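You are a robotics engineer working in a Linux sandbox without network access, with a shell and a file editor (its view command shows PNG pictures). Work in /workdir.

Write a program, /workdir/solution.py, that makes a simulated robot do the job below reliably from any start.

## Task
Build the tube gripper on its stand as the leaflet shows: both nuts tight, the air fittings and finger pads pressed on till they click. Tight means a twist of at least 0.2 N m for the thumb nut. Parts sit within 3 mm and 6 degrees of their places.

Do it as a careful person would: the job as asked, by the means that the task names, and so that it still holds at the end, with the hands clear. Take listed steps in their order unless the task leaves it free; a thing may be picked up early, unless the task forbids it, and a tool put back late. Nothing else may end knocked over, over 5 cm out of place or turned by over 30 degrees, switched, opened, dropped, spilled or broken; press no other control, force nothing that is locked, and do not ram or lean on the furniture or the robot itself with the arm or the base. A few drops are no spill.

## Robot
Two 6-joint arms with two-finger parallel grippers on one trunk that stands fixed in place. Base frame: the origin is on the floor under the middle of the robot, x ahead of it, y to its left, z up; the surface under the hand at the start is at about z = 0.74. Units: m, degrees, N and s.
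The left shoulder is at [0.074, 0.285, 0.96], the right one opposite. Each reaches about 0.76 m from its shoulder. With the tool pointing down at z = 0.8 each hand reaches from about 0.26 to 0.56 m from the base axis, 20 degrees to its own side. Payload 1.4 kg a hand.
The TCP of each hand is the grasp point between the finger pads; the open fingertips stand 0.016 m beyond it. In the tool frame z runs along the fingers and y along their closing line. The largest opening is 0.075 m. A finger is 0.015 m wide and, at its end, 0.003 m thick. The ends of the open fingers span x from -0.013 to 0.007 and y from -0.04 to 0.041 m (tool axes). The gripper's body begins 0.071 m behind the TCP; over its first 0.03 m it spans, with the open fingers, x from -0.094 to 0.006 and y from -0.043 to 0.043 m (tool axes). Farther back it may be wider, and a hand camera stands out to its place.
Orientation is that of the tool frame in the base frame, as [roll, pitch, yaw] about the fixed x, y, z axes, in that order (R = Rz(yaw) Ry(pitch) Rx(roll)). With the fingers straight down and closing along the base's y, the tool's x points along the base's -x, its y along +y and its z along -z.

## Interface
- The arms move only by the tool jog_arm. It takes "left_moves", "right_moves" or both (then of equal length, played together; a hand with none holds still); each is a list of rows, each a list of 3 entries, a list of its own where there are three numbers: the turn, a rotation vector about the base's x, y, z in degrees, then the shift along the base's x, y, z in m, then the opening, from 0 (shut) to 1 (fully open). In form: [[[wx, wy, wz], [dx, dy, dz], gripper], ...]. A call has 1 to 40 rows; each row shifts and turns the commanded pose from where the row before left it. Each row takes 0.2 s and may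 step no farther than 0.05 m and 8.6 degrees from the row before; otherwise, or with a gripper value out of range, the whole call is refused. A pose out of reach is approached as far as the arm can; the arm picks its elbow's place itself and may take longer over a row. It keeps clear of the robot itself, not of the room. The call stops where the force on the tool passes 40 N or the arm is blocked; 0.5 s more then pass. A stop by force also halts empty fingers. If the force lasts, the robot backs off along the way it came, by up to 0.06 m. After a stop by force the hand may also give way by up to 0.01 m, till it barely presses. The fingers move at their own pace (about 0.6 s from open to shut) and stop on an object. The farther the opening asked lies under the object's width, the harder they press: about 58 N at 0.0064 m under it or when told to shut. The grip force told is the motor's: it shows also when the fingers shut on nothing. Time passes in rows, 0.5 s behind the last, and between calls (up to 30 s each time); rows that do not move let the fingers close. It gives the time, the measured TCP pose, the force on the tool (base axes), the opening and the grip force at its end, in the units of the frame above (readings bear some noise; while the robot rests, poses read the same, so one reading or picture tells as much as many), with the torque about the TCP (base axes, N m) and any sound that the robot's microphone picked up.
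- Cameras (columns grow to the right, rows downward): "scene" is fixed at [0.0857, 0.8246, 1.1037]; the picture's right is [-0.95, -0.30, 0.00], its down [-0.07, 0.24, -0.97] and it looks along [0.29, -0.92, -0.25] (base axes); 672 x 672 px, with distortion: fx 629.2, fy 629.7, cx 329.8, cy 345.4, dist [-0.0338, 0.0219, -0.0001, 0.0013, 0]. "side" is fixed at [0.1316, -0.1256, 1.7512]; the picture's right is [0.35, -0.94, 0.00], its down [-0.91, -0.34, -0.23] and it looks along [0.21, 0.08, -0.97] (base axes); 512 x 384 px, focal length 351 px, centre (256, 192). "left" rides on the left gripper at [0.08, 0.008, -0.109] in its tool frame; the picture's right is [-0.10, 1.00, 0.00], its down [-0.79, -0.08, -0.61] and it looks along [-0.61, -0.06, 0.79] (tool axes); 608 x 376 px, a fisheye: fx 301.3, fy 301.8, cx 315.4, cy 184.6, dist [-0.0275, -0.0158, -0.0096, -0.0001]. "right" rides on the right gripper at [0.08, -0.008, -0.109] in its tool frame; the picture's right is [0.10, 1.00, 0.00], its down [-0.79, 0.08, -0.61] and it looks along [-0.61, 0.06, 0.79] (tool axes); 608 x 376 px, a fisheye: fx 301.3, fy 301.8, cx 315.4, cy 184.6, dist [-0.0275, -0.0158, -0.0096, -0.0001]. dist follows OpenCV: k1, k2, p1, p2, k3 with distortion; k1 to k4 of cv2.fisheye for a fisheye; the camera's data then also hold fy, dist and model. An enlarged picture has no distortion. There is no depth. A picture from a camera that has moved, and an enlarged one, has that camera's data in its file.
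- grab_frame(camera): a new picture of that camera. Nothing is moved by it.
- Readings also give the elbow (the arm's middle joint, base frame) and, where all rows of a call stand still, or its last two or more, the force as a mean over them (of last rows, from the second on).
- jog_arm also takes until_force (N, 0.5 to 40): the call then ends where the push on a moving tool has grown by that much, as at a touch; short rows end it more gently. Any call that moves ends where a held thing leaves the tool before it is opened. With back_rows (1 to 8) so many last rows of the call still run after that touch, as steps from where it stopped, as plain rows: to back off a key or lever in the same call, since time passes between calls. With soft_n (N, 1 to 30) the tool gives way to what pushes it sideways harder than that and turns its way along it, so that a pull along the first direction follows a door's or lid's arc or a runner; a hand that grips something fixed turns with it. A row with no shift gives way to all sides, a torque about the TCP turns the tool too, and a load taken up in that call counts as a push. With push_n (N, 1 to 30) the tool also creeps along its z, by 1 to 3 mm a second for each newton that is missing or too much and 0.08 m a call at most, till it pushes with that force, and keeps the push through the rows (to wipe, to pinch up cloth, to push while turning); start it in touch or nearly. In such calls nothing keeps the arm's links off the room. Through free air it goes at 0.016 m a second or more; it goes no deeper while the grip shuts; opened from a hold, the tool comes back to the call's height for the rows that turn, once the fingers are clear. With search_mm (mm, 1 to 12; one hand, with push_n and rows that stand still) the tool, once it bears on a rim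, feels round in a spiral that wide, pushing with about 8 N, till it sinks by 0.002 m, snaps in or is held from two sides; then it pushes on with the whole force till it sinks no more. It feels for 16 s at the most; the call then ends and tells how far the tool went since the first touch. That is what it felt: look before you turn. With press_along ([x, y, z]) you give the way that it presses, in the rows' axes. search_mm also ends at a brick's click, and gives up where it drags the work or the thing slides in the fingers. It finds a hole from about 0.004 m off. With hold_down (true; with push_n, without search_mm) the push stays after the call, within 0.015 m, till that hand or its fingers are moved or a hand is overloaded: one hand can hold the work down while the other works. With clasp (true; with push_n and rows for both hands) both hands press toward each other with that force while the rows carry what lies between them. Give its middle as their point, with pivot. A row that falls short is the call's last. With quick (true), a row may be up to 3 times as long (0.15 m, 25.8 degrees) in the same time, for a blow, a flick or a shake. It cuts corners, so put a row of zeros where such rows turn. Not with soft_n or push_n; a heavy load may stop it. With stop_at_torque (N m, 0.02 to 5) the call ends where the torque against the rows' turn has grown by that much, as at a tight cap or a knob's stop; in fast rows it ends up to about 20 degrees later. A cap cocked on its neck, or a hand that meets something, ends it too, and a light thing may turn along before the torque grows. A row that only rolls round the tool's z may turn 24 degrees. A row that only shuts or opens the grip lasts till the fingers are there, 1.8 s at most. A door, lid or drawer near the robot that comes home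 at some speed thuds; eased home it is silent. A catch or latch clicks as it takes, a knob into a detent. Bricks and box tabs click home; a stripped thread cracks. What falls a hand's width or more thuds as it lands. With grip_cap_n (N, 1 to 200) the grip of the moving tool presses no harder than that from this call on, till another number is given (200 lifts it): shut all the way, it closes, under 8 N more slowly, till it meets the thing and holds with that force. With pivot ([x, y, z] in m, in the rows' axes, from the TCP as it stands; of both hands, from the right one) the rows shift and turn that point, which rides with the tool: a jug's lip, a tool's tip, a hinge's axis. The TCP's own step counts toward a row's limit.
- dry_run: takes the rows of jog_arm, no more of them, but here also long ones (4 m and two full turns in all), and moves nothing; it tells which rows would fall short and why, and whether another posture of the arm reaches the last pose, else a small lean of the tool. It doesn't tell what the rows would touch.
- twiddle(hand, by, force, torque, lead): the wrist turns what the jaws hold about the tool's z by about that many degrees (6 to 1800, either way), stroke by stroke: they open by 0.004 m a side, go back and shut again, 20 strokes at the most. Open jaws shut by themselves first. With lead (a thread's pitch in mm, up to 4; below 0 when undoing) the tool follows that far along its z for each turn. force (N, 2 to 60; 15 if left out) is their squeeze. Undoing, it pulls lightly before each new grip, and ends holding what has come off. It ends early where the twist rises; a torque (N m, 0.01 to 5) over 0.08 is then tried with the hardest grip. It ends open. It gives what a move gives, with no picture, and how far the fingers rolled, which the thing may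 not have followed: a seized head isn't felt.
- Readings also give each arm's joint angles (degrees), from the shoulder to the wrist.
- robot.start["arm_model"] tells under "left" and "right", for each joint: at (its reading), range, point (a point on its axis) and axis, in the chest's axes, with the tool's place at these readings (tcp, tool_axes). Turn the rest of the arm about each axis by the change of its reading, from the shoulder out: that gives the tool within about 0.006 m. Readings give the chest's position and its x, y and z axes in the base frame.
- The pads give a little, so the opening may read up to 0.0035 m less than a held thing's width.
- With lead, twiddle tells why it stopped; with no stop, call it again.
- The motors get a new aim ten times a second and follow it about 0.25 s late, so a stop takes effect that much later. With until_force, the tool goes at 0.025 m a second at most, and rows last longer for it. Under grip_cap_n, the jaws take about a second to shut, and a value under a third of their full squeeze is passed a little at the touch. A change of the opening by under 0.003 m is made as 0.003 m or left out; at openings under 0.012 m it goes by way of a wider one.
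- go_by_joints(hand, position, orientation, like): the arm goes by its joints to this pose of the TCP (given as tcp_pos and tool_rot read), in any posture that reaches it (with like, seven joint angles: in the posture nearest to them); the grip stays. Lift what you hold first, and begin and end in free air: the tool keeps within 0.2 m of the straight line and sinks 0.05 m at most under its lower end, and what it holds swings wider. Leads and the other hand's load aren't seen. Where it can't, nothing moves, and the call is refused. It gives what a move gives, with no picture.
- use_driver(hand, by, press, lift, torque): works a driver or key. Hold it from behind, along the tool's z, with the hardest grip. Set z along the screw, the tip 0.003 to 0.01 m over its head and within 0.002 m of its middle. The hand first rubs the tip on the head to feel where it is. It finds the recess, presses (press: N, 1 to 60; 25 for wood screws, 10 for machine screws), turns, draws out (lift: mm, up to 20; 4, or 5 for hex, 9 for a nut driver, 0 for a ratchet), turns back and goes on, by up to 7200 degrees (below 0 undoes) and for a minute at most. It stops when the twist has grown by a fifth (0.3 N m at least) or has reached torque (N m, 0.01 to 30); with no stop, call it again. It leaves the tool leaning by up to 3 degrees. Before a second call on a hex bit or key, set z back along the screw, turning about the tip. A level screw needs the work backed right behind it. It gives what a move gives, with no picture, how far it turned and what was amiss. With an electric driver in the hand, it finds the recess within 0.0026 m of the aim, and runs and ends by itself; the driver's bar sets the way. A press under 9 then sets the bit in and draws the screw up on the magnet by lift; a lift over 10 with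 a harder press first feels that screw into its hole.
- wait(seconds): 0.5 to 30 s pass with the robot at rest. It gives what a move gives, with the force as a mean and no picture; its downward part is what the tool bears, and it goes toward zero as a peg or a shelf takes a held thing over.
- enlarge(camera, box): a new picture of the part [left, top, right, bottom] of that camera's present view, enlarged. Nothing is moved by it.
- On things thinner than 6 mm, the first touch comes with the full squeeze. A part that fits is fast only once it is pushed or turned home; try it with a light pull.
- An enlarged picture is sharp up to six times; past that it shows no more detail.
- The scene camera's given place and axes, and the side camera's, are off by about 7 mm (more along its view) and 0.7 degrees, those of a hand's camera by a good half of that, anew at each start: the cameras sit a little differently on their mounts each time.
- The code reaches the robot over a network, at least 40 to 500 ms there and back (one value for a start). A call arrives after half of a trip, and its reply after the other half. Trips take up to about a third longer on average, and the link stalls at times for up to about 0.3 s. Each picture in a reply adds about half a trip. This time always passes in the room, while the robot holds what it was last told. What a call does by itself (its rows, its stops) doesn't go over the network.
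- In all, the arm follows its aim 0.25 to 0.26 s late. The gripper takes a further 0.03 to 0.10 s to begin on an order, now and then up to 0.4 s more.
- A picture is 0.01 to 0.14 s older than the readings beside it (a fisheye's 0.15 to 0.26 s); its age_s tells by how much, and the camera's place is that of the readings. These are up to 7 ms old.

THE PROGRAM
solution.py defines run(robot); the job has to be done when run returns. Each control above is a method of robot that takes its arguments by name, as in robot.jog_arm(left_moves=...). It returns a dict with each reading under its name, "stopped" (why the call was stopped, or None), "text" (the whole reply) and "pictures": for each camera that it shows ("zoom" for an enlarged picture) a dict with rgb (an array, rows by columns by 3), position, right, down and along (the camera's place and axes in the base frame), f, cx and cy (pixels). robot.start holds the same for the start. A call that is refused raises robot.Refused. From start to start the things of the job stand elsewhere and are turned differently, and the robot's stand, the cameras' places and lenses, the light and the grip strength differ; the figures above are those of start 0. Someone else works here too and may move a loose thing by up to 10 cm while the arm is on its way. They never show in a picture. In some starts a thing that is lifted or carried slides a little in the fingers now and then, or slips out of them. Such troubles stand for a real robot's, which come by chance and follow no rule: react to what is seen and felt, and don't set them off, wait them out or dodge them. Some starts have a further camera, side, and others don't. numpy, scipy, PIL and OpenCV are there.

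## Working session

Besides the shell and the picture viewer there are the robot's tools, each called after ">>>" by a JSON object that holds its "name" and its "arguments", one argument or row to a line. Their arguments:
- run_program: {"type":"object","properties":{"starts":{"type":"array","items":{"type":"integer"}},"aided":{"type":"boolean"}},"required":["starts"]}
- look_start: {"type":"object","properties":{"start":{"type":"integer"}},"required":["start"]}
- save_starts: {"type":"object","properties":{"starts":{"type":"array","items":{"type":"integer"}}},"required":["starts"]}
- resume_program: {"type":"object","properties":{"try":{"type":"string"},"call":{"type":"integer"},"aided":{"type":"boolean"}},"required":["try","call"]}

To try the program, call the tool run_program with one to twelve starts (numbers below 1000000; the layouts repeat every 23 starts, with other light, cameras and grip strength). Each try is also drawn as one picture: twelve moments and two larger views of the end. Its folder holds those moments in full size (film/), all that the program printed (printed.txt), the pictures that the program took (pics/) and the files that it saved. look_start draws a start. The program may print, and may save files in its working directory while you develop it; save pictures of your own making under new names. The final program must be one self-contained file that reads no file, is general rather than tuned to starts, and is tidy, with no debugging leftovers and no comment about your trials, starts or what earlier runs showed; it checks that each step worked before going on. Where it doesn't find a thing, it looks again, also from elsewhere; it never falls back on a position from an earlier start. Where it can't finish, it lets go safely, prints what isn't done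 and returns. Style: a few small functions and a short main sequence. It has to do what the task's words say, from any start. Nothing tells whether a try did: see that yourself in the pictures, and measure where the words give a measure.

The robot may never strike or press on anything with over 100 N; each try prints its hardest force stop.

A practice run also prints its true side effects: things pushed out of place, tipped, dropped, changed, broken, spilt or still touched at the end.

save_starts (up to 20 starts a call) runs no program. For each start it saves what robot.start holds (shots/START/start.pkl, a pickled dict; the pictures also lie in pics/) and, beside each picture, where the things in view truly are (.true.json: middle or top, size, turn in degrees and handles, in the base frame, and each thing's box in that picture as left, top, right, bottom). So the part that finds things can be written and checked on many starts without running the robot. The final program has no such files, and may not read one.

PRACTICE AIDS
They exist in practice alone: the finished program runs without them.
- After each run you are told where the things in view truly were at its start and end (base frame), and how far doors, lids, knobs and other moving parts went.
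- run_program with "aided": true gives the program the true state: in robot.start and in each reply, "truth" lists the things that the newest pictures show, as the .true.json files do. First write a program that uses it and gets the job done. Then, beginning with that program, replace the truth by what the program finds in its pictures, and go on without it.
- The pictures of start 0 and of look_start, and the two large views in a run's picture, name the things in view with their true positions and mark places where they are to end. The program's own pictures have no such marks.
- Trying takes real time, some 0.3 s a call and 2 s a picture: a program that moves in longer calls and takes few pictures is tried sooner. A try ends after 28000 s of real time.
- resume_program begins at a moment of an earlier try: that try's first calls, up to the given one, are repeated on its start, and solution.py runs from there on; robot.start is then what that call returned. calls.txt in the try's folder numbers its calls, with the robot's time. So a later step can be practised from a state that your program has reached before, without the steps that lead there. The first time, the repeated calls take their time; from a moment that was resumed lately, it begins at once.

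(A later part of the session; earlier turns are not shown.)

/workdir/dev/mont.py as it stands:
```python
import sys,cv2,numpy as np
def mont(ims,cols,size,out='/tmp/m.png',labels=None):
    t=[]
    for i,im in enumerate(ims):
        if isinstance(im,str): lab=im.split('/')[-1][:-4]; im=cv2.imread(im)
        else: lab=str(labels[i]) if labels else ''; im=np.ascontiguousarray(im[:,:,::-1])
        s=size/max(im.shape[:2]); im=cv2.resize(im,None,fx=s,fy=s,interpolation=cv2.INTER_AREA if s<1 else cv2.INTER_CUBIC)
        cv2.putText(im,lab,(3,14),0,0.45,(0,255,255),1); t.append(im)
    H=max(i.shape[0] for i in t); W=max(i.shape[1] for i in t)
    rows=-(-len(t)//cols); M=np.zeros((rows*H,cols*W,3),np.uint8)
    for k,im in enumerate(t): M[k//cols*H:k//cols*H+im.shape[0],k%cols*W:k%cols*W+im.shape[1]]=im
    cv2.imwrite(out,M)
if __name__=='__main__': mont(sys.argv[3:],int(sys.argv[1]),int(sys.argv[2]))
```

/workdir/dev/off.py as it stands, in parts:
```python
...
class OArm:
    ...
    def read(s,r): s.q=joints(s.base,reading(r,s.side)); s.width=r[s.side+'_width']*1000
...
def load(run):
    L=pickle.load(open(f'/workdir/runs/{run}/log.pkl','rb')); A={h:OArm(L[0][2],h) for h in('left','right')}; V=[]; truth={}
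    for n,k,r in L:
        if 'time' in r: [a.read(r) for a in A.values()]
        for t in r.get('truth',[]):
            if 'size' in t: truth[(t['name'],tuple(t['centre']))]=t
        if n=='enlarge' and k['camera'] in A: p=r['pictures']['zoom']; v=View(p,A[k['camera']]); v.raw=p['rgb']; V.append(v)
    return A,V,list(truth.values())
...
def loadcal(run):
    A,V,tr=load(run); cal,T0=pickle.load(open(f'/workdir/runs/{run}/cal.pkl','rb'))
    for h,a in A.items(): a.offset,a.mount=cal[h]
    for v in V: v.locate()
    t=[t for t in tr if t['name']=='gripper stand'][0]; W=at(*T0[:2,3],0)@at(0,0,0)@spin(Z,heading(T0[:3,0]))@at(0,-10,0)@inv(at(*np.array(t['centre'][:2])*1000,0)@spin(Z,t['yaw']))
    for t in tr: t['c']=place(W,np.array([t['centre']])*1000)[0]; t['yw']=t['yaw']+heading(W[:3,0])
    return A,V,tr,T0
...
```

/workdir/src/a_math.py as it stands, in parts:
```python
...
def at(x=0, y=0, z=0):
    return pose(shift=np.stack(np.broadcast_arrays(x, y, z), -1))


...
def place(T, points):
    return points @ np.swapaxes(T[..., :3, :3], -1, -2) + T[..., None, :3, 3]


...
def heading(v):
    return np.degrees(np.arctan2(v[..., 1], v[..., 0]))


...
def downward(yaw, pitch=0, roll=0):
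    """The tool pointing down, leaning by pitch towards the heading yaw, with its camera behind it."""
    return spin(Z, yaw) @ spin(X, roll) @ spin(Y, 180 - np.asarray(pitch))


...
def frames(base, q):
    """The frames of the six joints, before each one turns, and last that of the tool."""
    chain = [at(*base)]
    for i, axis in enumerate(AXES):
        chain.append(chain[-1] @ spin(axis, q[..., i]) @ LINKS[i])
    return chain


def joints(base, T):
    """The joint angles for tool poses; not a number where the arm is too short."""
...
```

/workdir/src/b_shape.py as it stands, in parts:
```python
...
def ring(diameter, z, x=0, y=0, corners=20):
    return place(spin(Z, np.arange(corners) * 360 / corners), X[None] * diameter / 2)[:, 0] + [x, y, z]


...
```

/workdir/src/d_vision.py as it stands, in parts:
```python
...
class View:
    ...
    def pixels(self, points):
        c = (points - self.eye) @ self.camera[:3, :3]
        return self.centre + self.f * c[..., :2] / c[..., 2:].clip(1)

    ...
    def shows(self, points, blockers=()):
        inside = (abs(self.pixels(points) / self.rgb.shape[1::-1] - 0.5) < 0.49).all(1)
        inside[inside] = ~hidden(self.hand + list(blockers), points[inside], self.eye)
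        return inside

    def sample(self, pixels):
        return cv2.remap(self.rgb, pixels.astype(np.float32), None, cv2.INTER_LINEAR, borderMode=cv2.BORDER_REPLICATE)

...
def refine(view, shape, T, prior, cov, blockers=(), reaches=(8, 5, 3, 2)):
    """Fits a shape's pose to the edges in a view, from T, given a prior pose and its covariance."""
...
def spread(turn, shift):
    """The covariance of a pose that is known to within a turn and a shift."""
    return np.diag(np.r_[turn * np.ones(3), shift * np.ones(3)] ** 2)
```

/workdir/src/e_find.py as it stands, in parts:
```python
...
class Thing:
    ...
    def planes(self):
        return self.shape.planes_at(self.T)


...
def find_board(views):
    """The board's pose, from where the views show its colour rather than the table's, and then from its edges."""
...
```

>>> {"name": "run_program", "arguments": {
  "starts": [0,1,2],
  "aided": true
}}

```text
start 0: the program ran to its end; ended at 144 s after 108 calls; force stops 0; side effects: none; picture: runs/014_start0/film.png
truly, at the start (base frame, m): gripper stand middle [0.416, 0.0, 0.782], turned -89.0 degrees; spacer plate middle [0.238, 0.156, 0.756], turned -87.0 degrees; gripper body middle [0.406, 0.265, 0.81], turned -9.0 degrees; dowel pin middle [0.244, -0.126, 0.766], turned -75.0 degrees; jaw sensor middle [0.427, -0.135, 0.772], turned -89.0 degrees; gripper finger middle [0.456, -0.218, 0.767], turned 114.0 degrees; dowel pin middle [0.472, -0.125, 0.766], turned -111.0 degrees; jaw sensor middle [0.428, -0.18, 0.772], turned -89.0 degrees; gripper finger middle [0.246, -0.181, 0.767], turned 126.0 degrees; thumb nut middle [0.562, -0.2, 0.752], turned 111.0 degrees; red air fitting middle [0.518, 0.017, 0.757], turned -127.0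 degrees; finger pad middle [0.319, -0.224, 0.758], turned 30.0 degrees; thumb nut middle [0.552, -0.259, 0.758], turned 7.0 degrees; blue air fitting middle [0.508, -0.107, 0.757], turned -63.0 degrees; finger pad middle [0.268, -0.01, 0.758], turned 122.0 degrees; beige kit board middle [0.391, 0.0, 0.752], turned -89.0 degrees
truly, at the end (base frame, m): gripper stand middle [0.416, 0.0, 0.782], turned -89.0 degrees; spacer plate middle [0.238, 0.156, 0.756], turned -87.0 degrees; gripper body middle [0.406, 0.265, 0.81], turned -9.0 degrees; dowel pin middle [0.244, -0.126, 0.766], turned -75.0 degrees; jaw sensor middle [0.427, -0.135, 0.772], turned -89.0 degrees; gripper finger middle [0.456, -0.218, 0.767], turned 114.0 degrees; dowel pin middle [0.472, -0.125, 0.766], turned -111.0 degrees; jaw sensor middle [0.428, -0.18, 0.772], turned -89.0 degrees; gripper finger middle [0.246, -0.181, 0.767], turned 126.0 degrees; thumb nut middle [0.562, -0.2, 0.752], turned 111.0 degrees; red air fitting middle [0.518, 0.017, 0.757], turned -127.0 degrees; finger pad middle [0.319, -0.224, 0.758], turned 30.0 degrees; thumb nut middle [0.552, -0.259, 0.758], turned 7.0 degrees; blue air fitting middle [0.508, -0.107, 0.757], turned -63.0 degrees; finger pad middle [0.268, -0.01, 0.758], turned 122.0 degrees; sample label middle [0.486, -0.385, 0.815], turned -90.0 degrees
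/workdir/runs/014_start0 True 2

start 1: the program ran to its end; ended at 153 s after 108 calls; force stops 0; side effects: none; picture: runs/014_start1/film.png
truly, at the start (base frame, m): gripper stand middle [0.574, 0.289, 0.782], turned -180.0 degrees; spacer plate middle [0.434, 0.502, 0.757], turned -67.0 degrees; gripper body middle [0.623, 0.47, 0.81], turned -67.0 degrees; dowel pin middle [0.385, -0.043, 0.766], turned -36.0 degrees; jaw sensor middle [0.53, 0.065, 0.772], turned -90.0 degrees; gripper finger middle [0.345, -0.034, 0.767], turned -160.0 degrees; dowel pin middle [0.329, 0.016, 0.756], turned -82.0 degrees; jaw sensor middle [0.53, 0.02, 0.772], turned -90.0 degrees; gripper finger middle [0.417, 0.151, 0.767], turned -89.0 degrees; thumb nut middle [0.414, 0.078, 0.758], turned 26.0 degrees; red air fitting middle [0.477, -0.117, 0.747], turned -103.0 degrees; finger pad middle [0.373, 0.041, 0.758], turned 160.0 degrees; thumb nut middle [0.347, 0.206, 0.758], turned -16.0 degrees; blue air fitting middle [0.569, 0.046, 0.757], turned -36.0 degrees; finger pad middle [0.672, 0.157, 0.75], turned 31.0 degrees; brown mailer left front ear middle [0.368, -0.355, 0.741], turned to -0.0 degrees (shut 90.0, open 0.0)
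truly, at the end (base frame, m): gripper stand middle [0.574, 0.289, 0.782], turned -180.0 degrees; spacer plate middle [0.434, 0.502, 0.757], turned -67.0 degrees; gripper body middle [0.623, 0.47, 0.81], turned -67.0 degrees; dowel pin middle [0.385, -0.043, 0.766], turned -36.0 degrees; jaw sensor middle [0.53, 0.065, 0.772], turned -90.0 degrees; gripper finger middle [0.345, -0.034, 0.767], turned -160.0 degrees; dowel pin middle [0.329, 0.016, 0.756], turned -82.0 degrees; jaw sensor middle [0.53, 0.02, 0.772], turned -90.0 degrees; gripper finger middle [0.417, 0.151, 0.767], turned -89.0 degrees; thumb nut middle [0.414, 0.078, 0.758], turned 26.0 degrees; red air fitting middle [0.477, -0.117, 0.747], turned -103.0 degrees; finger pad middle [0.373, 0.041, 0.758], turned 160.0 degrees; thumb nut middle [0.347, 0.206, 0.758], turned -16.0 degrees; blue air fitting middle [0.569, 0.046, 0.757], turned -36.0 degrees; finger pad middle [0.672, 0.157, 0.75], turned 31.0 degrees; sample label middle [0.586, -0.185, 0.815], turned -90.0 degrees
truly, parts that move: brown mailer left front ear turns from 90 (shut) to 0 (open) degrees: -0 at the start, -0 to -0 on the way, -0 at the end; brown mailer left inner wall turns from 90 (shut) to 0 (open) degrees: 0 at the start, 0 to 0 on the way, 0 at the end
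/workdir/runs/014_start1 True 2

start 2: the program ran to its end; ended at 131 s after 108 calls; force stops 0; side effects: none; picture: runs/014_start2/film.png
truly, at the start (base frame, m): gripper stand middle [0.346, 0.262, 0.782], turned 3.0 degrees; spacer plate middle [0.28, 0.485, 0.761], turned 132.0 degrees; gripper body middle [0.51, 0.472, 0.81], turned 97.0 degrees; dowel pin middle [0.378, 0.153, 0.766], turned -167.0 degrees; jaw sensor middle [0.425, 0.084, 0.772], turned -89.0 degrees; gripper finger middle [0.407, 0.391, 0.767], turned 108.0 degrees; dowel pin middle [0.329, -0.026, 0.766], turned -12.0 degrees; jaw sensor middle [0.426, 0.039, 0.772], turned -89.0 degrees; gripper finger middle [0.293, 0.122, 0.767], turned 156.0 degrees; thumb nut middle [0.508, 0.242, 0.758], turned 125.0 degrees; red air fitting middle [0.285, -0.009, 0.757], turned -159.0 degrees; finger pad middle [0.5, -0.092, 0.75], turned -89.0 degrees; thumb nut middle [0.503, 0.124, 0.758], turned 117.0 degrees; blue air fitting middle [0.556, 0.256, 0.751], turned 28.0 degrees; finger pad middle [0.525, 0.076, 0.758], turned -35.0 degrees; beige kit board middle [0.387, 0.218, 0.752], turned -89.0 degrees
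truly, at the end (base frame, m): gripper stand middle [0.346, 0.262, 0.782], turned 3.0 degrees; spacer plate middle [0.28, 0.485, 0.761], turned 132.0 degrees; gripper body middle [0.51, 0.472, 0.81], turned 97.0 degrees; dowel pin middle [0.378, 0.153, 0.766], turned -167.0 degrees; jaw sensor middle [0.425, 0.084, 0.772], turned -89.0 degrees; gripper finger middle [0.407, 0.391, 0.767], turned 108.0 degrees; dowel pin middle [0.329, -0.026, 0.766], turned -12.0 degrees; jaw sensor middle [0.426, 0.039, 0.772], turned -89.0 degrees; gripper finger middle [0.293, 0.122, 0.767], turned 156.0 degrees; thumb nut middle [0.508, 0.242, 0.758], turned 125.0 degrees; red air fitting middle [0.285, -0.009, 0.757], turned -159.0 degrees; finger pad middle [0.5, -0.092, 0.75], turned -89.0 degrees; thumb nut middle [0.503, 0.124, 0.758], turned 117.0 degrees; blue air fitting middle [0.556, 0.256, 0.751], turned 28.0 degrees; finger pad middle [0.525, 0.076, 0.758], turned -35.0 degrees; sample label middle [0.486, -0.185, 0.815], turned -90.0 degrees
/workdir/runs/014_start2 True 2
```

```bash
cd /workdir; python -c "import matplotlib" ; cat > dev/plot.py <<'E'
import cv2,numpy as np
COL=[(0,0,220),(0,150,0),(220,0,0),(0,150,220),(200,0,200),(150,150,0),(0,0,0)]
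def plot(series,title='',W=420,H=300):
    im=np.full((H,W,3),255,np.uint8); A=np.vstack([np.c_[x,y] for x,y in series]); lo,hi=A.min(0),A.max(0)+1e-9
    P=lambda x,y:np.int32(np.c_[40+(np.array(x)-lo[0])/(hi-lo)[0]*(W-50),H-20-(np.array(y)-lo[1])/(hi-lo)[1]*(H-40)])
    for t in np.linspace(0,1,5):
        v=lo+t*(hi-lo); p=P([v[0]],[v[1]])[0]; cv2.line(im,(40,p[1]),(W,p[1]),(225,)*3); cv2.line(im,(p[0],20),(p[0],H-20),(225,)*3)
        cv2.putText(im,f'{v[1]:.3g}',(0,p[1]+4),0,.35,(0,0,0)); cv2.putText(im,f'{v[0]:.3g}',(p[0]-15,H-5),0,.35,(0,0,0))
    for (x,y),c in zip(series,COL*9):
        cv2.polylines(im,[P(x,y)],False,c); [cv2.circle(im,tuple(p),1,c,-1) for p in P(x,y)]
    cv2.putText(im,title,(45,13),0,.45,(0,0,0)); return im[:,:,::-1]
E
cd dev; rm -f /tmp/m.png; python - <<'E'
import pickle,numpy as np
from plot import plot; from mont import mont
np.set_printoptions(suppress=True,precision=2,linewidth=190)
O=[pickle.load(open(f'../runs/014_start{s}/fr.pkl','rb')) for s in(0,1,2)]
mont([plot([(o['sweep'][:,j],o['sweep'][:,6+j]) for o in O],f'J{j+1}') for j in range(6)],3,420)
for o in O[:2]: print(o['dither']); print(o['wait'])
E
```

```text
[[-0.21 -0.89  0.91 -0.19  0.01 -0.24 -0.03  0.02  0.18 -0.06 -0.06  0.04]
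 [ 0.05  0.38  0.46 -0.32 -0.09  0.23  0.12 -0.08  0.11 -0.17  0.09  0.1 ]
 [ 0.07  0.66  0.09  0.04  0.44 -0.07  0.07 -0.13  0.15  0.13  0.03 -0.05]
 [-0.08 -0.95  1.49 -0.83 -0.24 -0.61 -0.11 -0.08  0.31 -0.11 -0.06 -0.14]
 [-0.08  0.17 -0.03 -0.09  0.01  0.23  0.04 -0.13  0.29 -0.01 -0.07  0.05]
 [ 0.03 -0.51  0.55  0.21  0.19  0.21 -0.03  0.    0.31 -0.23 -0.05 -0.05]
 [ 0.12  0.13  0.25 -0.28  0.23 -0.28  0.14 -0.11  0.25 -0.    0.05  0.03]
 [-0.05 -0.51  0.66 -0.05 -0.03  0.17 -0.04 -0.12  0.36  0.07 -0.09  0.18]
 [ 0.05  0.11  0.39 -0.38 -0.22  0.07  0.18 -0.2   0.01  0.08 -0.06  0.1 ]
 [ 0.18 -0.5  -0.29  0.58  0.1  -0.26 -0.01 -0.07  0.23 -0.05 -0.07 -0.05]
 [-0.01 -0.64  0.6   0.01 -0.12  0.09 -0.02 -0.02  0.14  0.06 -0.1  -0.01]
 [-0.18 -0.1   0.82 -0.45 -0.16  0.02  0.06 -0.19  0.53 -0.4  -0.02 -0.04]]
[[ 0.26  0.01  0.56 -0.72  0.12  0.38  0.24  0.01  0.56 -0.6   0.03  0.36]
 [ 0.25 -0.78  0.84 -0.04  0.15 -0.17  0.15 -0.76  0.84 -0.07  0.26 -0.07]
 [-0.12  0.02  0.08  0.22 -0.22  0.41 -0.07  0.06  0.03  0.33 -0.21  0.36]
 [ 0.34 -0.01  0.71 -0.29  0.4   0.46  0.3  -0.18  0.98 -0.61  0.47  0.52]]
[[ 0.29 -0.05  0.92 -0.19  0.41  0.31  0.    0.02  0.36 -0.12 -0.08  0.03]
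 [-0.09 -0.67  0.53 -0.16 -0.27 -0.17  0.   -0.11  0.24 -0.16 -0.03  0.02]
 [ 0.14 -0.42  0.48 -0.13  0.08  0.49  0.01 -0.22  0.26 -0.12  0.08  0.07]
 [-0.27  0.34  0.37  0.14 -0.04 -0.1   0.06 -0.19  0.72 -0.49  0.04 -0.05]
 [ 0.2   0.08  0.17 -0.01  0.35  0.39 -0.05 -0.22  0.2  -0.17  0.02  0.05]
 [-0.1  -0.63  0.7  -0.38 -0.25 -0.09 -0.01 -0.18  0.36 -0.34  0.07  0.1 ]
 [ 0.06  0.46  0.05  0.33 -0.   -0.38 -0.01 -0.24  0.27 -0.21  0.09 -0.04]
 [ 0.13 -0.15  0.07 -0.22 -0.08  0.42 -0.1   0.03 -0.1  -0.05 -0.02 -0.01]
 [-0.34  0.3   0.41  0.05  0.16  0.05 -0.05 -0.16  0.28 -0.15  0.02 -0.05]
 [ 0.11 -0.58  0.28 -0.18  0.2  -0.04 -0.11 -0.17  0.41 -0.39  0.05 -0.05]
 [-0.2  -0.26  0.7  -0.47 -0.25  0.56 -0.06 -0.21  0.6  -0.33 -0.09 -0.1 ]
 [ 0.03  0.15  0.52  0.   -0.07 -0.16 -0.11 -0.14  0.31 -0.2   0.08  0.01]]
[[-0.12 -0.43  0.58 -0.22  0.48  0.19 -0.11 -0.46  0.55 -0.25  0.37  0.19]
 [ 0.   -0.63  0.32 -0.14 -0.11  0.31  0.01 -0.58  0.24 -0.01 -0.09  0.32]
 [-0.   -0.28  0.45  0.23 -0.25 -0.32 -0.04 -0.33  0.48  0.16 -0.27 -0.36]
 [-0.1   0.05  0.17 -0.52  0.48 -0.27 -0.08  0.04  0.22 -0.55  0.48 -0.25]]Traceback (most recent call last):
  File "<string>", line 1, in <module>
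    import matplotlib
ModuleNotFoundError: No module named 'matplotlib'
```

View /tmp/m.png

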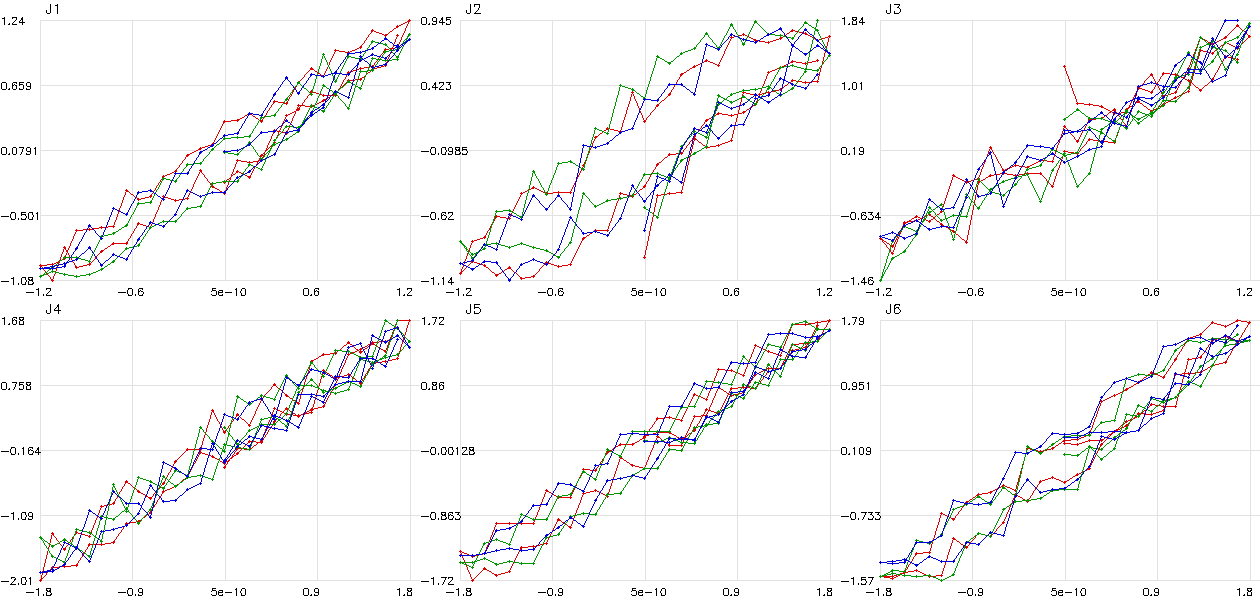

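```bash
cd /workdir/dev; rm -f /tmp/m.png; python - <<'E'
from off import *
from plot import plot
b=np.array([60,-300,960]); q0=joints(b,at(450,-230,880)@downward(20)); F=lambda d:frames(b,q0+d)[-1][...,:3,3]-frames(b,q0)[-1][:3,3]
O=[pickle.load(open(f'../runs/014_start{s}/fr.pkl','rb')) for s in(0,1,2)]
mont([plot([(np.arange(75),(F(o['sweep'][:,6:12])-F(o['sweep'][:,:6]))[:,j]) for o in O],f'err {j}') for j in range(3)]+[plot([(np.arange(75),o['sweep'][:,12+j]) for o in O],f'F {j}') for j in range(3)],3,420)
print(np.hstack([np.c_[F(o['dither'][:,:6]),F(o['dither'][:,6:])] for o in O])); print(np.hstack([F(o['wait'][:,:6])-F(o['wait'][:,6:]) for o in O]))
L=pickle.load(open('../runs/013_start2/log.pkl','rb'))
for n,k,r in L[1:9]:
    print(n,{k:v for k,v in r.items() if k.startswith('left')} if n!='enlarge' else {k:v for k,v in r['pictures']['zoom'].items() if k!='rgb'})
print(L[1][2]['text'])
E
```

```text
[[-2.06 -2.09  2.46 -0.62 -0.11 -0.78 -3.81  0.3  -3.05 -1.36  0.01 -1.51  1.05 -0.52  3.6  -0.71 -0.67  0.75]
 [-1.6   0.48 -4.37  0.13  0.68  0.01 -0.98 -0.13  2.37 -0.35  0.05 -0.23 -3.2  -1.56 -2.97 -1.29  0.53  0.71]
 [-1.37 -1.14 -4.53 -1.16  0.16  0.43 -1.42  0.81  0.98 -0.43 -0.19  0.4  -3.5  -0.99 -3.14 -1.66  0.67 -0.44]
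 [-2.38 -0.82  0.22 -0.77 -0.86 -0.66 -2.55 -2.32 -3.47 -1.22  0.01 -1.71  1.27  2.94  3.22 -1.36  0.78  0.54]
 [ 0.34 -0.32 -1.08 -1.28  0.3  -0.18 -1.04  0.47 -1.12  0.08 -0.35  0.6  -3.93 -1.91 -4.32 -0.84  0.66  1.07]
 [-2.8  -0.74  1.53 -0.53 -0.24 -1.32 -0.96 -0.23  1.28 -0.1  -0.21 -0.39 -0.26  0.29  4.71 -1.23  0.88  0.42]
 [-0.2  -0.08 -1.92 -1.18  0.59 -0.18 -2.18 -0.33 -2.91 -0.03 -0.4   0.44 -4.77  0.55 -3.27 -0.92  0.68 -0.92]
 [-2.26 -0.54  0.97 -1.89 -0.22 -0.46  0.46  1.55  0.58  0.78 -0.48  0.13 -2.41  0.62 -1.49 -1.47  0.59 -2.12]
 [-0.67  0.9  -2.46 -0.4   1.43  1.36 -2.14 -3.2  -3.32 -0.41 -0.5  -0.07  0.13  2.91 -2.83 -0.32  0.24 -0.52]
 [-0.43  0.67  4.76 -0.83 -0.08 -0.41  0.16  0.16  2.67  0.03 -0.95 -0.61  1.69 -0.27  3.26 -0.98  0.23 -0.03]
 [-2.15 -0.07  2.02 -0.9  -0.01 -0.33 -1.13 -0.49 -1.2  -1.17 -0.48 -1.01 -4.18 -0.95 -2.8  -1.7  -0.1  -0.35]
 [-1.85 -1.15 -2.6  -0.71  0.28 -0.95 -2.78 -0.23 -2.85 -0.3  -1.02 -0.29 -1.48  0.7  -3.4  -0.75 -0.56  0.85]]
[[ 0.5   0.01 -0.1  -0.24 -0.4  -0.25 -0.24  0.51  0.1 ]
 [-0.22  0.88  0.1   0.19  0.   -0.02  0.4   0.13  0.28]
 [ 0.3  -0.21 -0.01 -0.29  0.18 -0.17 -0.51 -0.32 -0.34]
 [-0.3   0.39  0.1   0.1  -0.1   0.1  -0.2   0.19  0.  ]]
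jog_arm {'left_tcp_pos': [0.3427, 0.3987, 0.9844], 'left_tool_rot': [179.8, 0.4, -159.4], 'left_ft_force': [-3.0, -0.8, -0.9], 'left_wrist_torque': [0.02, 0.07, 0.04], 'left_width': 0.0, 'left_grasp_force': 43.7, 'left_joint angles': [-19.3, 15.3, 0.0, 86.1, 78.2, 90.2, 1.3], 'left_elbow': [0.145, 0.3299, 1.215], "left joints allow a turn about the tool's z of": [120.0, -120.0]}
jog_arm {'left_tcp_pos': [0.3431, 0.399, 0.9851], 'left_tool_rot': [179.9, 0.1, -159.3], 'left_ft_force': [-1.1, -0.8, 0.2], 'left_mean force': [-2.22, -1.16, -1.03], 'left_wrist_torque': [0.01, -0.01, 0.02], 'left_width': 0.0746, 'left_grasp_force': 0.0, 'left_joint angles': [-19.4, 15.7, 0.0, 85.5, 78.7, 90.1, 1.3], 'left_elbow': [0.1457, 0.3299, 1.214], "left joints allow a turn about the tool's z of": [120.0, -120.0]}
enlarge {'position': array([0.27, 0.38, 1.09]), 'right': array([-0.26,  0.97,  0.  ]), 'down': array([0.76, 0.2 , 0.61]), 'along': array([ 0.59,  0.16, -0.79]), 'f': 618.7, 'cx': 304.9, 'cy': 247.7, 'age_s': 0.189}
jog_arm {'left_tcp_pos': [0.3432, 0.3988, 0.9851], 'left_tool_rot': [179.9, 0.1, -159.4], 'left_ft_force': [-1.2, 0.7, -0.9], 'left_mean force': [-1.38, -0.47, -0.83], 'left_wrist_torque': [0.01, -0.03, 0.03], 'left_width': 0.0259, 'left_grasp_force': 0.2, 'left_joint angles': [-19.4, 15.7, 0.0, 85.5, 78.7, 90.1, 1.3], 'left_elbow': [0.1457, 0.3299, 1.214], "left joints allow a turn about the tool's z of": [120.0, -120.0]}
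enlarge {'position': array([0.27, 0.38, 1.09]), 'right': array([-0.26,  0.97,  0.  ]), 'down': array([0.76, 0.2 , 0.61]), 'along': array([ 0.59,  0.16, -0.79]), 'f': 618.7, 'cx': 304.9, 'cy': 247.7, 'age_s': 0.199}
jog_arm {'left_tcp_pos': [0.2422, 0.4276, 1.0066], 'left_tool_rot': [179.8, 11.6, -145.1], 'left_ft_force': [3.3, 1.9, 3.3], 'left_wrist_torque': [0.01, 0.01, 0.02], 'left_width': 0.0, 'left_grasp_force': 44.0, 'left_joint angles': [-34.9, -11.6, 0.0, 108.0, 72.0, 90.2, 0.0], 'left_elbow': [0.0332, 0.2811, 1.2192], "left joints allow a turn about the tool's z of": [120.0, -130.0]}
jog_arm {'left_tcp_pos': [0.2411, 0.4279, 1.0057], 'left_tool_rot': [179.8, 11.6, -145.0], 'left_ft_force': [2.4, -0.1, -0.3], 'left_wrist_torque': [-0.01, 0.02, 0.01], 'left_width': 0.0, 'left_grasp_force': 43.4, 'left_joint angles': [-35.0, -11.8, 0.0, 108.4, 71.7, 90.2, 0.0], 'left_elbow': [0.032, 0.281, 1.2179]}
jog_arm {'left_tcp_pos': [0.2411, 0.4279, 1.0057], 'left_tool_rot': [179.8, 11.6, -145.0], 'left_ft_force': [2.3, 0.7, 1.2], 'left_mean force': [1.45, 0.73, 0.83], 'left_wrist_torque': [0.0, 0.04, 0.04], 'left_width': 0.0, 'left_grasp_force': 43.6, 'left_joint angles': [-35.0, -11.8, 0.0, 108.4, 71.7, 90.2, 0.0], 'left_elbow': [0.032, 0.281, 1.2179]}
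time: 2.0
left_tcp_pos: [0.3427, 0.3987, 0.9844]
left_tool_rot: [179.8, 0.4, -159.4]
left_ft_force: [-3.0, -0.8, -0.9]
left_wrist_torque: [0.02, 0.07, 0.04]
left_width: 0.0
left_grasp_force: 43.7
left_joint angles: [-19.3, 15.3, 0.0, 86.1, 78.2, 90.2, 1.3]
left_elbow: [0.145, 0.3299, 1.215]
right_tcp_pos: [0.272, -0.0163, 0.9975]
right_tool_rot: [179.7, -0.2, -179.7]
right_ft_force: [-0.1, 0.2, -0.2]
right_wrist_torque: [-0.01, -0.03, 0.0]
right_width: 0.075
right_grasp_force: 0.2
right_joint angles: [47.8, 25.2, 0.0, 69.6, 85.0, 89.7, 47.6]
right_elbow: [0.149, -0.202, 1.1991]
left joints allow a turn about the tool's z of: [120.0, -120.0]
chest position: [-0.0001, -0.0001, 0.96]
chest axes: [[1.0, 0.0, 0.0], [0.0, 1.0, 0.0], [0.0, 0.0, 1.0]]
```

View /tmp/m.png

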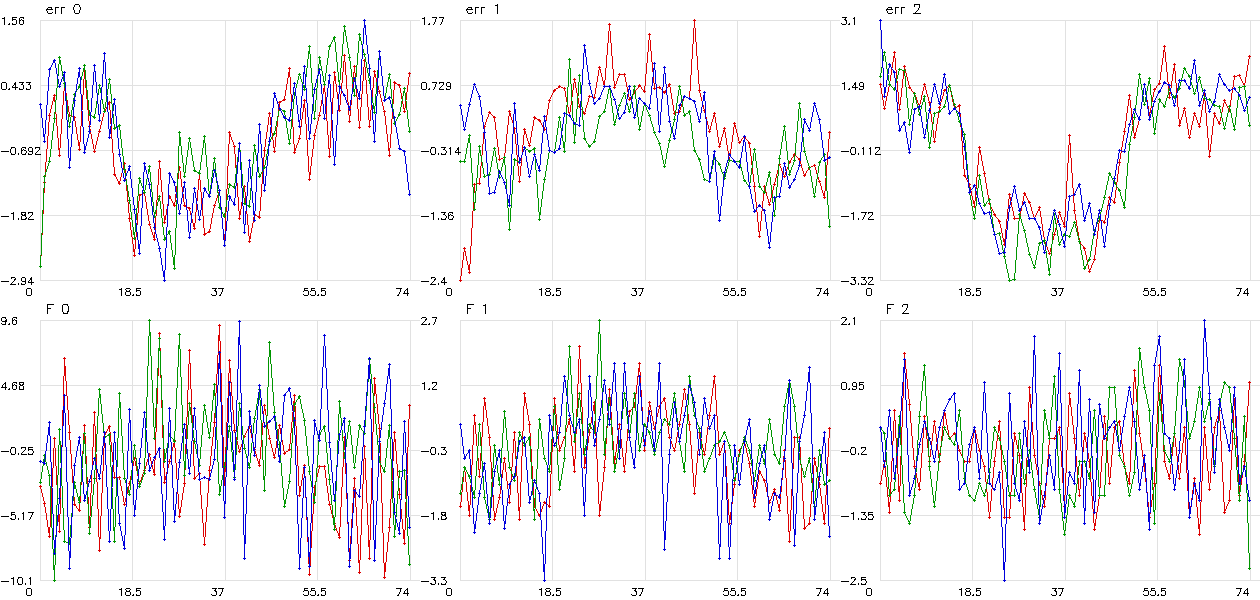

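```bash
cd /workdir/dev; rm -f /tmp/m.png; cat > f2.py <<'E'
from off import *
exec(compile(open('/workdir/src/e_find.py').read(),'e_find','exec'))
def prep(run):
    A,V,tr,T0=loadcal(run); stand=Thing('stand',T0)
    ringp=place(T0,ring(1,-31,corners=90)*[270,200,1]-[0,10,0])
    for h,a in A.items():
        c=np.vstack([v.sample(v.pixels(ringp[v.shows(ringp)])[None])[0] for v in V if v.arm.side==h and v.shows(ringp).sum()>20]); a.board_colour=np.median(c[c[:,0]/c[:,2]>np.percentile(c[:,0]/c[:,2],40)],0)
    W=[v for v in V if v.f<600]; board=find_board(W)
    for reaches in((12,8,5),(5,3,2)):
      for v in W:
        f=refine(v,board.shape,board.T,board.T,board.cov+spread([.01,.01,.1],[.7,.7,.1]),stand.planes(),reaches)
        if f.support>.4: board.T,board.cov=f.T,f.cov
    return A,V,W,tr,stand,board
if __name__=='__main__':
  ims=[];lab=[]
  for run in ['013_start2','013_start7','013_start13','013_start16','012_start17','012_start1']:
    A,V,W,tr,stand,board=prep(run); T=board.T@at(z=-10); k=.7
    gx,gy=np.meshgrid(np.arange(-500,550,1/k),np.arange(420,-260,-1/k)); P=place(T,np.stack([gx,gy,0*gx],-1).reshape(-1,3)); im=np.zeros((len(P),3),np.uint8); best=np.full(len(P),1e9)
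    for v in W:
        u=v.pixels(P); d=norm(P-v.eye,axis=1)+1e9*(abs(u-304).max(1)>300)+1e9*(((P-v.eye)@v.camera[:3,2])<10); m=d<best; best[m]=d[m]; im[m]=v.raw[u[m,1].astype(int).clip(0,v.raw.shape[0]-1),u[m,0].astype(int).clip(0,607)]
    im=im.reshape(*gx.shape,3)
    for x in range(-500,550,100):
        for y in range(-200,420,100): cv2.circle(im,(int((x+500)*k),int((420-y)*k)),2,(0,255,0),-1)
    ims.append(im); lab.append(f'{run} {board.T[:2,3].round()} {heading(board.T[:3,0]):.1f}')
  mont(ims,2,735,labels=lab)
E
python f2.py
```

```text
(no output)
```

View /tmp/m.png

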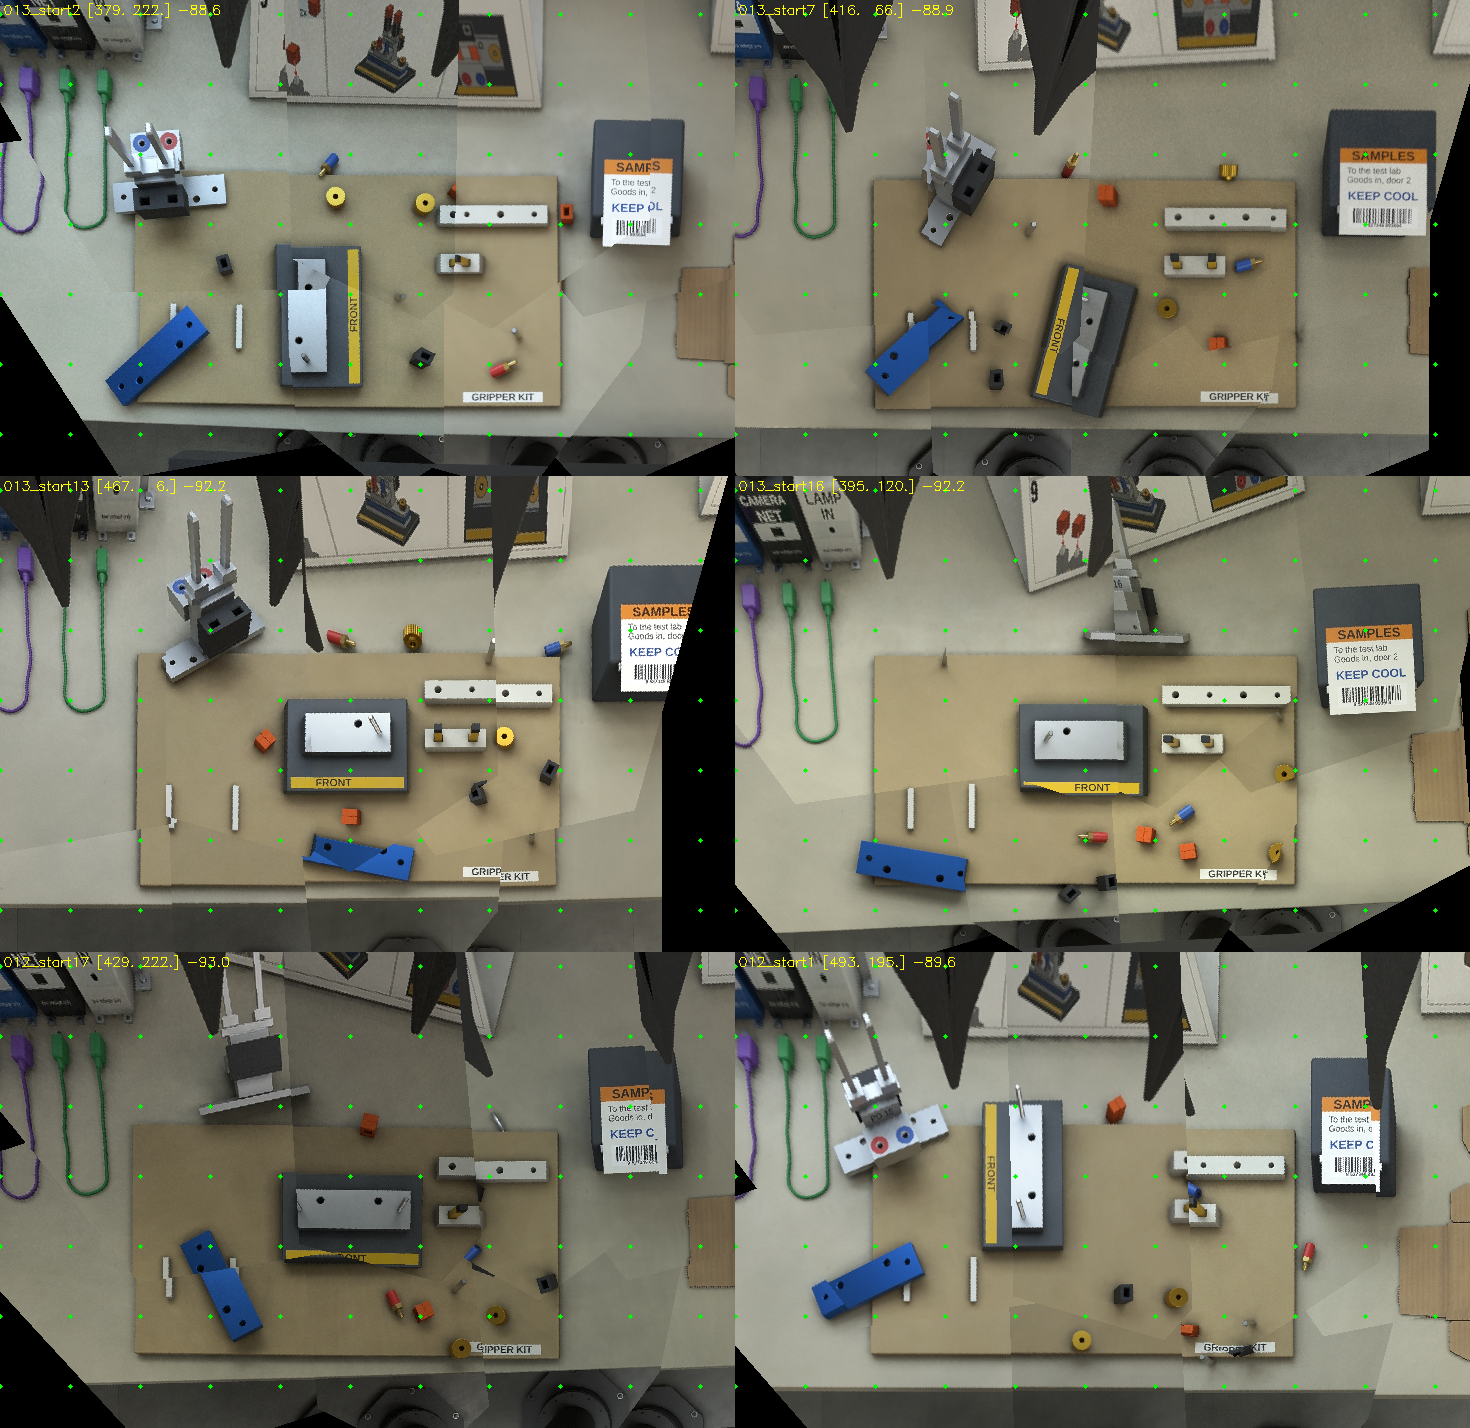

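```bash
cd /workdir/dev; grep -l "cal.pkl" *.py; cat g2.py g3.py | head -70; cat g7.py | head -40
```

```text
g2.py
g3.py
off.py
x3.py
from off import *
def make(p):
    so=[(slab(p['W'],p['D'],p['z0'],p['z1'],0,p['by']),BLACK),(slab(p['w'],p['d'],p['z1'],0,0,p['y']),GREY)]+[(rod(p['sd'],0,p['sh'],s*62,0,16),GREY) for s in(-1,1)]
    return Shape(so,[(rect(p['yw'],p['yd'],p['z1']+p['yz'],0,p['yy']),YELLOW)]+[(ring(p['hd'],0,s*p['hx'],p['hy']),BLACK) for s in(-1,1)],3)
par=dict(W=189,D=119,z0=-27.6,z1=-12,by=-10,w=152,d=48,y=0,sd=5.6,sh=33.7,yw=180.3,yd=14.3,yz=.2,yy=-59,hd=8.5,hx=36,hy=11)
def calibrated(run):
    A,V,tr=load(run); m=make(par); t=[t for t in tr if t['name']=='gripper stand'][0]; T00=T0=at(*t['centre'][:2]*np.array([1000]),781)@spin(Z,t['yaw'])@at(0,10,0); S={}
    for ps in(0,1):
      for i,v in enumerate(V):
        v.locate()
        if v.shows(place(T0,m.corners)).mean()<.5 or (ps==0 and len(S)>23): continue
        c=[slide(v,m,T0@spin(Z,a),35,grain=2.5) for a in(-4,0,4)] if ps==0 else [slide(v,m,T0,6,grain=1)]
        s,T,C=max([refine(v,m,T,T,spread(5,20),(),(12,8,5,3,2,2) if ps==0 else (5,3,2,2)) for _,T in c],key=lambda c:c[0]); S.pop(i,0)
        if s>.45: S[i]=(v,inv(v.camera)@T,C)
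        elif ps: print('poor',run,i,s)
        if ps==0 and S: T0=calib(A,list(S.values()),T00,False)[0]
    S=list(S.values()); T0,e=calib(A,S,T00,ts=.3 if t['tilt']<1 else 2); print(run,len(S),'stand',(T0@at(0,-10,0))[:3,3],t['centre'],heading(T0[:3,0]).round(1),t['yaw'],angle(T0[:3,2],Z).round(1),t['tilt'],'rms',e.std(0))
    for v in V: v.locate()
    pickle.dump(({h:(a.offset,a.mount) for h,a in A.items()},T0),open(f'/workdir/runs/{run}/cal.pkl','wb'))
    return A,V,tr,S,T0
if __name__=='__main__':
  obs=[]
  for run in sys.argv[1:]:
    A,V,tr,S,T0=calibrated(run); obs+=[[v,v.camera@M,()] for v,M,C in S]
  bundle(make,par,[k for k in par if k not in('yz','w')],obs,(3,2,2))
from off import *
def make(p,w):
    S=[[(x,w/2+p['y%d'%i]+y,p['z%d'%i]) for x in(p['b%d'%i],p['f']) for y in(0,p['t%d'%i])] for i in range(3)]
    F=[np.array(a+b) for a,b in zip(S,S[1:])]; s=Shape([(f*[1,k,1],BLACK) for f in F for k in(1,-1)],step=.7)
    e=s.edges; s.edges=e[(abs(e[:,5])>.3)|(e[:,2]>p['z0']-.1)]; return s
par=dict(z0=16,z1=-4,z2=-30,f=6.5,b0=-4,b1=-20,b2=-45,t0=2.3,t1=7,t2=17,y0=0,y1=0,y2=.8)
def sil(v,m,T):
    return m
if __name__=='__main__':
  cams=[]
  for run in glob.glob('/workdir/runs/013*'):
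    A,V,tr=load(run.split('/')[-1])
    for k in(0,2):
        vs=V[k:k+2]
        for v in vs: v.hand=[]; v.camera=v.arm.mount0; v.eye=v.camera[:3,3]
        m=make(par,vs[0].width); s,T=slide(vs[0],m,np.eye(4),10); s,T,_=refine(vs[0],m,T,np.eye(4),spread(.3,4),(),(20,12,8,5,3)); cams.append([vs,T,run[-8:]])
  free=[k for k in par if k not in('z2','y0')]
  for r in(12,8,5,3,3,3):
    H=np.eye(len(free))*.5; b=np.zeros(len(free)); cache={}
    for o in cams:
        vs,T,_=o; rows=[]
        for v in vs:
            w=round(v.width,1); m=make(par,w); key=lambda s:np.c_[s.edges[:,:3],3*(s.edges[:,6:9]+s.edges[:,9:]),3*abs(s.edges[:,3:6])]
            P,u,n=outline(v,m,T,()); k=~hidden(m.planes_at(T),v.eye+(place(T,P)-v.eye)*3,v.eye,-.15); P,u,n=P[k],u[k],n[k]; idx=cKDTree(m.edges[:,:3]).query(P)[1]; D=[]
            for q in free:
                m2=make({**par,q:par[q]+.02},w); d=m2.edges[cKDTree(key(m2)).query(key(m)[idx])[1],:3]-P; t=m.edges[idx,3:6]; d=(d-t*(d*t).sum(1)[:,None])/.02; d[norm(d,axis=1)>3]=0; D.append(d)
            e,c=seek_edges(v,u,n,r); rel=inv(v.camera)@T; C=place(rel,P); push=v.f/C[:,2:]*np.c_[n,-(n*C[:,:2]).sum(1)/C[:,2]]@rel[:3,:3]
            rows.append(np.c_[np.radians(np.cross(P,push)),push,(np.array(D)*push).sum(2).T,e,c/(1+(e/(r/3))**2)*.3])
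        R=np.vstack(rows); Jp,Jg,e,W=R[:,:6],R[:,6:-2],R[:,-2],R[:,-1]; L=inv(spread(.3,3)); pull=L@gap(T,np.eye(4)); Hp=Jp.T*W@Jp+L; bp=Jp.T*W@e+pull; Cx=Jp.T*W@Jg
        H+=Jg.T*W@Jg-Cx.T@solve(Hp,Cx); b+=Jg.T*W@e-Cx.T@solve(Hp,bp); cache[id(o)]=(Hp,bp,Cx)
    d=solve(H,b)
    for k,x in zip(free,d): par[k]=round(par[k]+x,2)
    for o in cams: Hp,bp,Cx=cache[id(o)]; o[1]=o[1]@nudge(solve(Hp,bp-Cx@d))
  print({k:(float(par[k]),round(float(s),2)) for k,s in zip(free,np.sqrt(np.diag(inv(H))))})
  G=np.array([gap(np.eye(4),T) for _,T,_ in cams]); print(G.mean(0),G.std(0))
  for vs,T,run in cams[:8]:
      a=vs[0].arm; cal=pickle.load(open(glob.glob('/workdir/runs/013*'+run[-7:]+'/cal.pkl')[0],'rb'))[0][a.side]; print(run,a.side,gap(a.mount0,inv(T)@a.mount0),gap(a.mount0,cal[1]))
  mont([draw(v,make(par,v.width),T,(255*(v.raw/255.)**.6).astype(np.uint8)) for vs,T,_ in cams[:3] for v in vs],3,608)
from off import *
from g5 import M
def board(p):
    so=[(slab(p['W'],p['D'],-10,0),ANY),(slab(p['rw'],p['rd'],0,p['rh'],p['rx'],p['ry']),WHITE),(slab(p['hw'],p['hd'],0,p['hh'],p['hx'],p['hy']),WHITE)]+[(slab(p['bw'],p['bd'],0,p['bh'],p[k],p['by']),WHITE) for k in('b1','b2')]
    return Shape(so,[(rect(p['lw'],p['ld'],.2,p['lx'],p['ly']),WHITE)]+[(ring(8,p['rh'],p['o%d'%i],p['ry']),BLACK) for i in range(4)],3)
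M['board']=(board,dict(W=600,D=320,rw=168,rd=22,rh=14,rx=200,ry=100,hw=80,hd=22,hh=15,hx=157,hy=35,bw=8,bd=60,bh=8,b1=-248,b2=-160,by=-55,lw=110,ld=14,lx=220,ly=-148,o0=135,o1=180,o2=225,o3=268))
obs={k:[] for k in('plate','body','board')}
for run in RUNS+['012_start3','012_start17','012_start1','012_start14']:
    A,V,tr,T0=loadcal(run)
    for t in tr:
        k=t['name'].split()[-1]
        if k not in obs: continue
        m=M[k][0](M[k][1]); bl=[]
        if k=='board': bl=Shape([(slab(192,122,-31,0,0,-10),0)]).planes_at(T0)
        for v in V:
            if k=='board': H=[at(*t['c'][:2],750)@spin(Z,t['yw'])]
            else: H=[at(*t['c'])@spin(Z,t['yw'])@spin([np.cos(a),np.sin(a),0],t['tilt'])@at(*-m.middle) for a in np.arange(8 if t['tilt']>2 else 1)*np.pi/4]
            if v.shows(place(H[0],m.faces[::10,:3])).mean()<(.7 if k!='board' else .25) or 680<v.f<700: continue
            H=sorted([slide(v,m,T,10,bl) for T in H],key=lambda c:-c[0])[:2]
            s,T,C=max([refine(v,m,T,T,spread(2,[3,3,3]),bl,(8,5,3,2)) for _,T in H],key=lambda c:c[0]); obs[k].append([v,T,bl,s])
ims=[]
for k,o in obs.items():
    print(k,np.percentile([a[3] for a in o],[10,30,50,70,90]),len(o)); good=sorted([a[:3] for a in o if a[3]>np.median([a[3] for a in o])-.05],key=lambda a:-a[0].f/norm(a[0].eye-a[1][:3,3]))[:36]
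    par=bundle(M[k][0],M[k][1],list(M[k][1]),good,(5,4,3,3,2,2),(1,1.5)); m=M[k][0](par)
    for v,T,_ in good[:{'plate':2,'body':4,'board':0}[k]]: ims.append(crop(v,m,T,600,1.02))
mont(ims,3,600)
```

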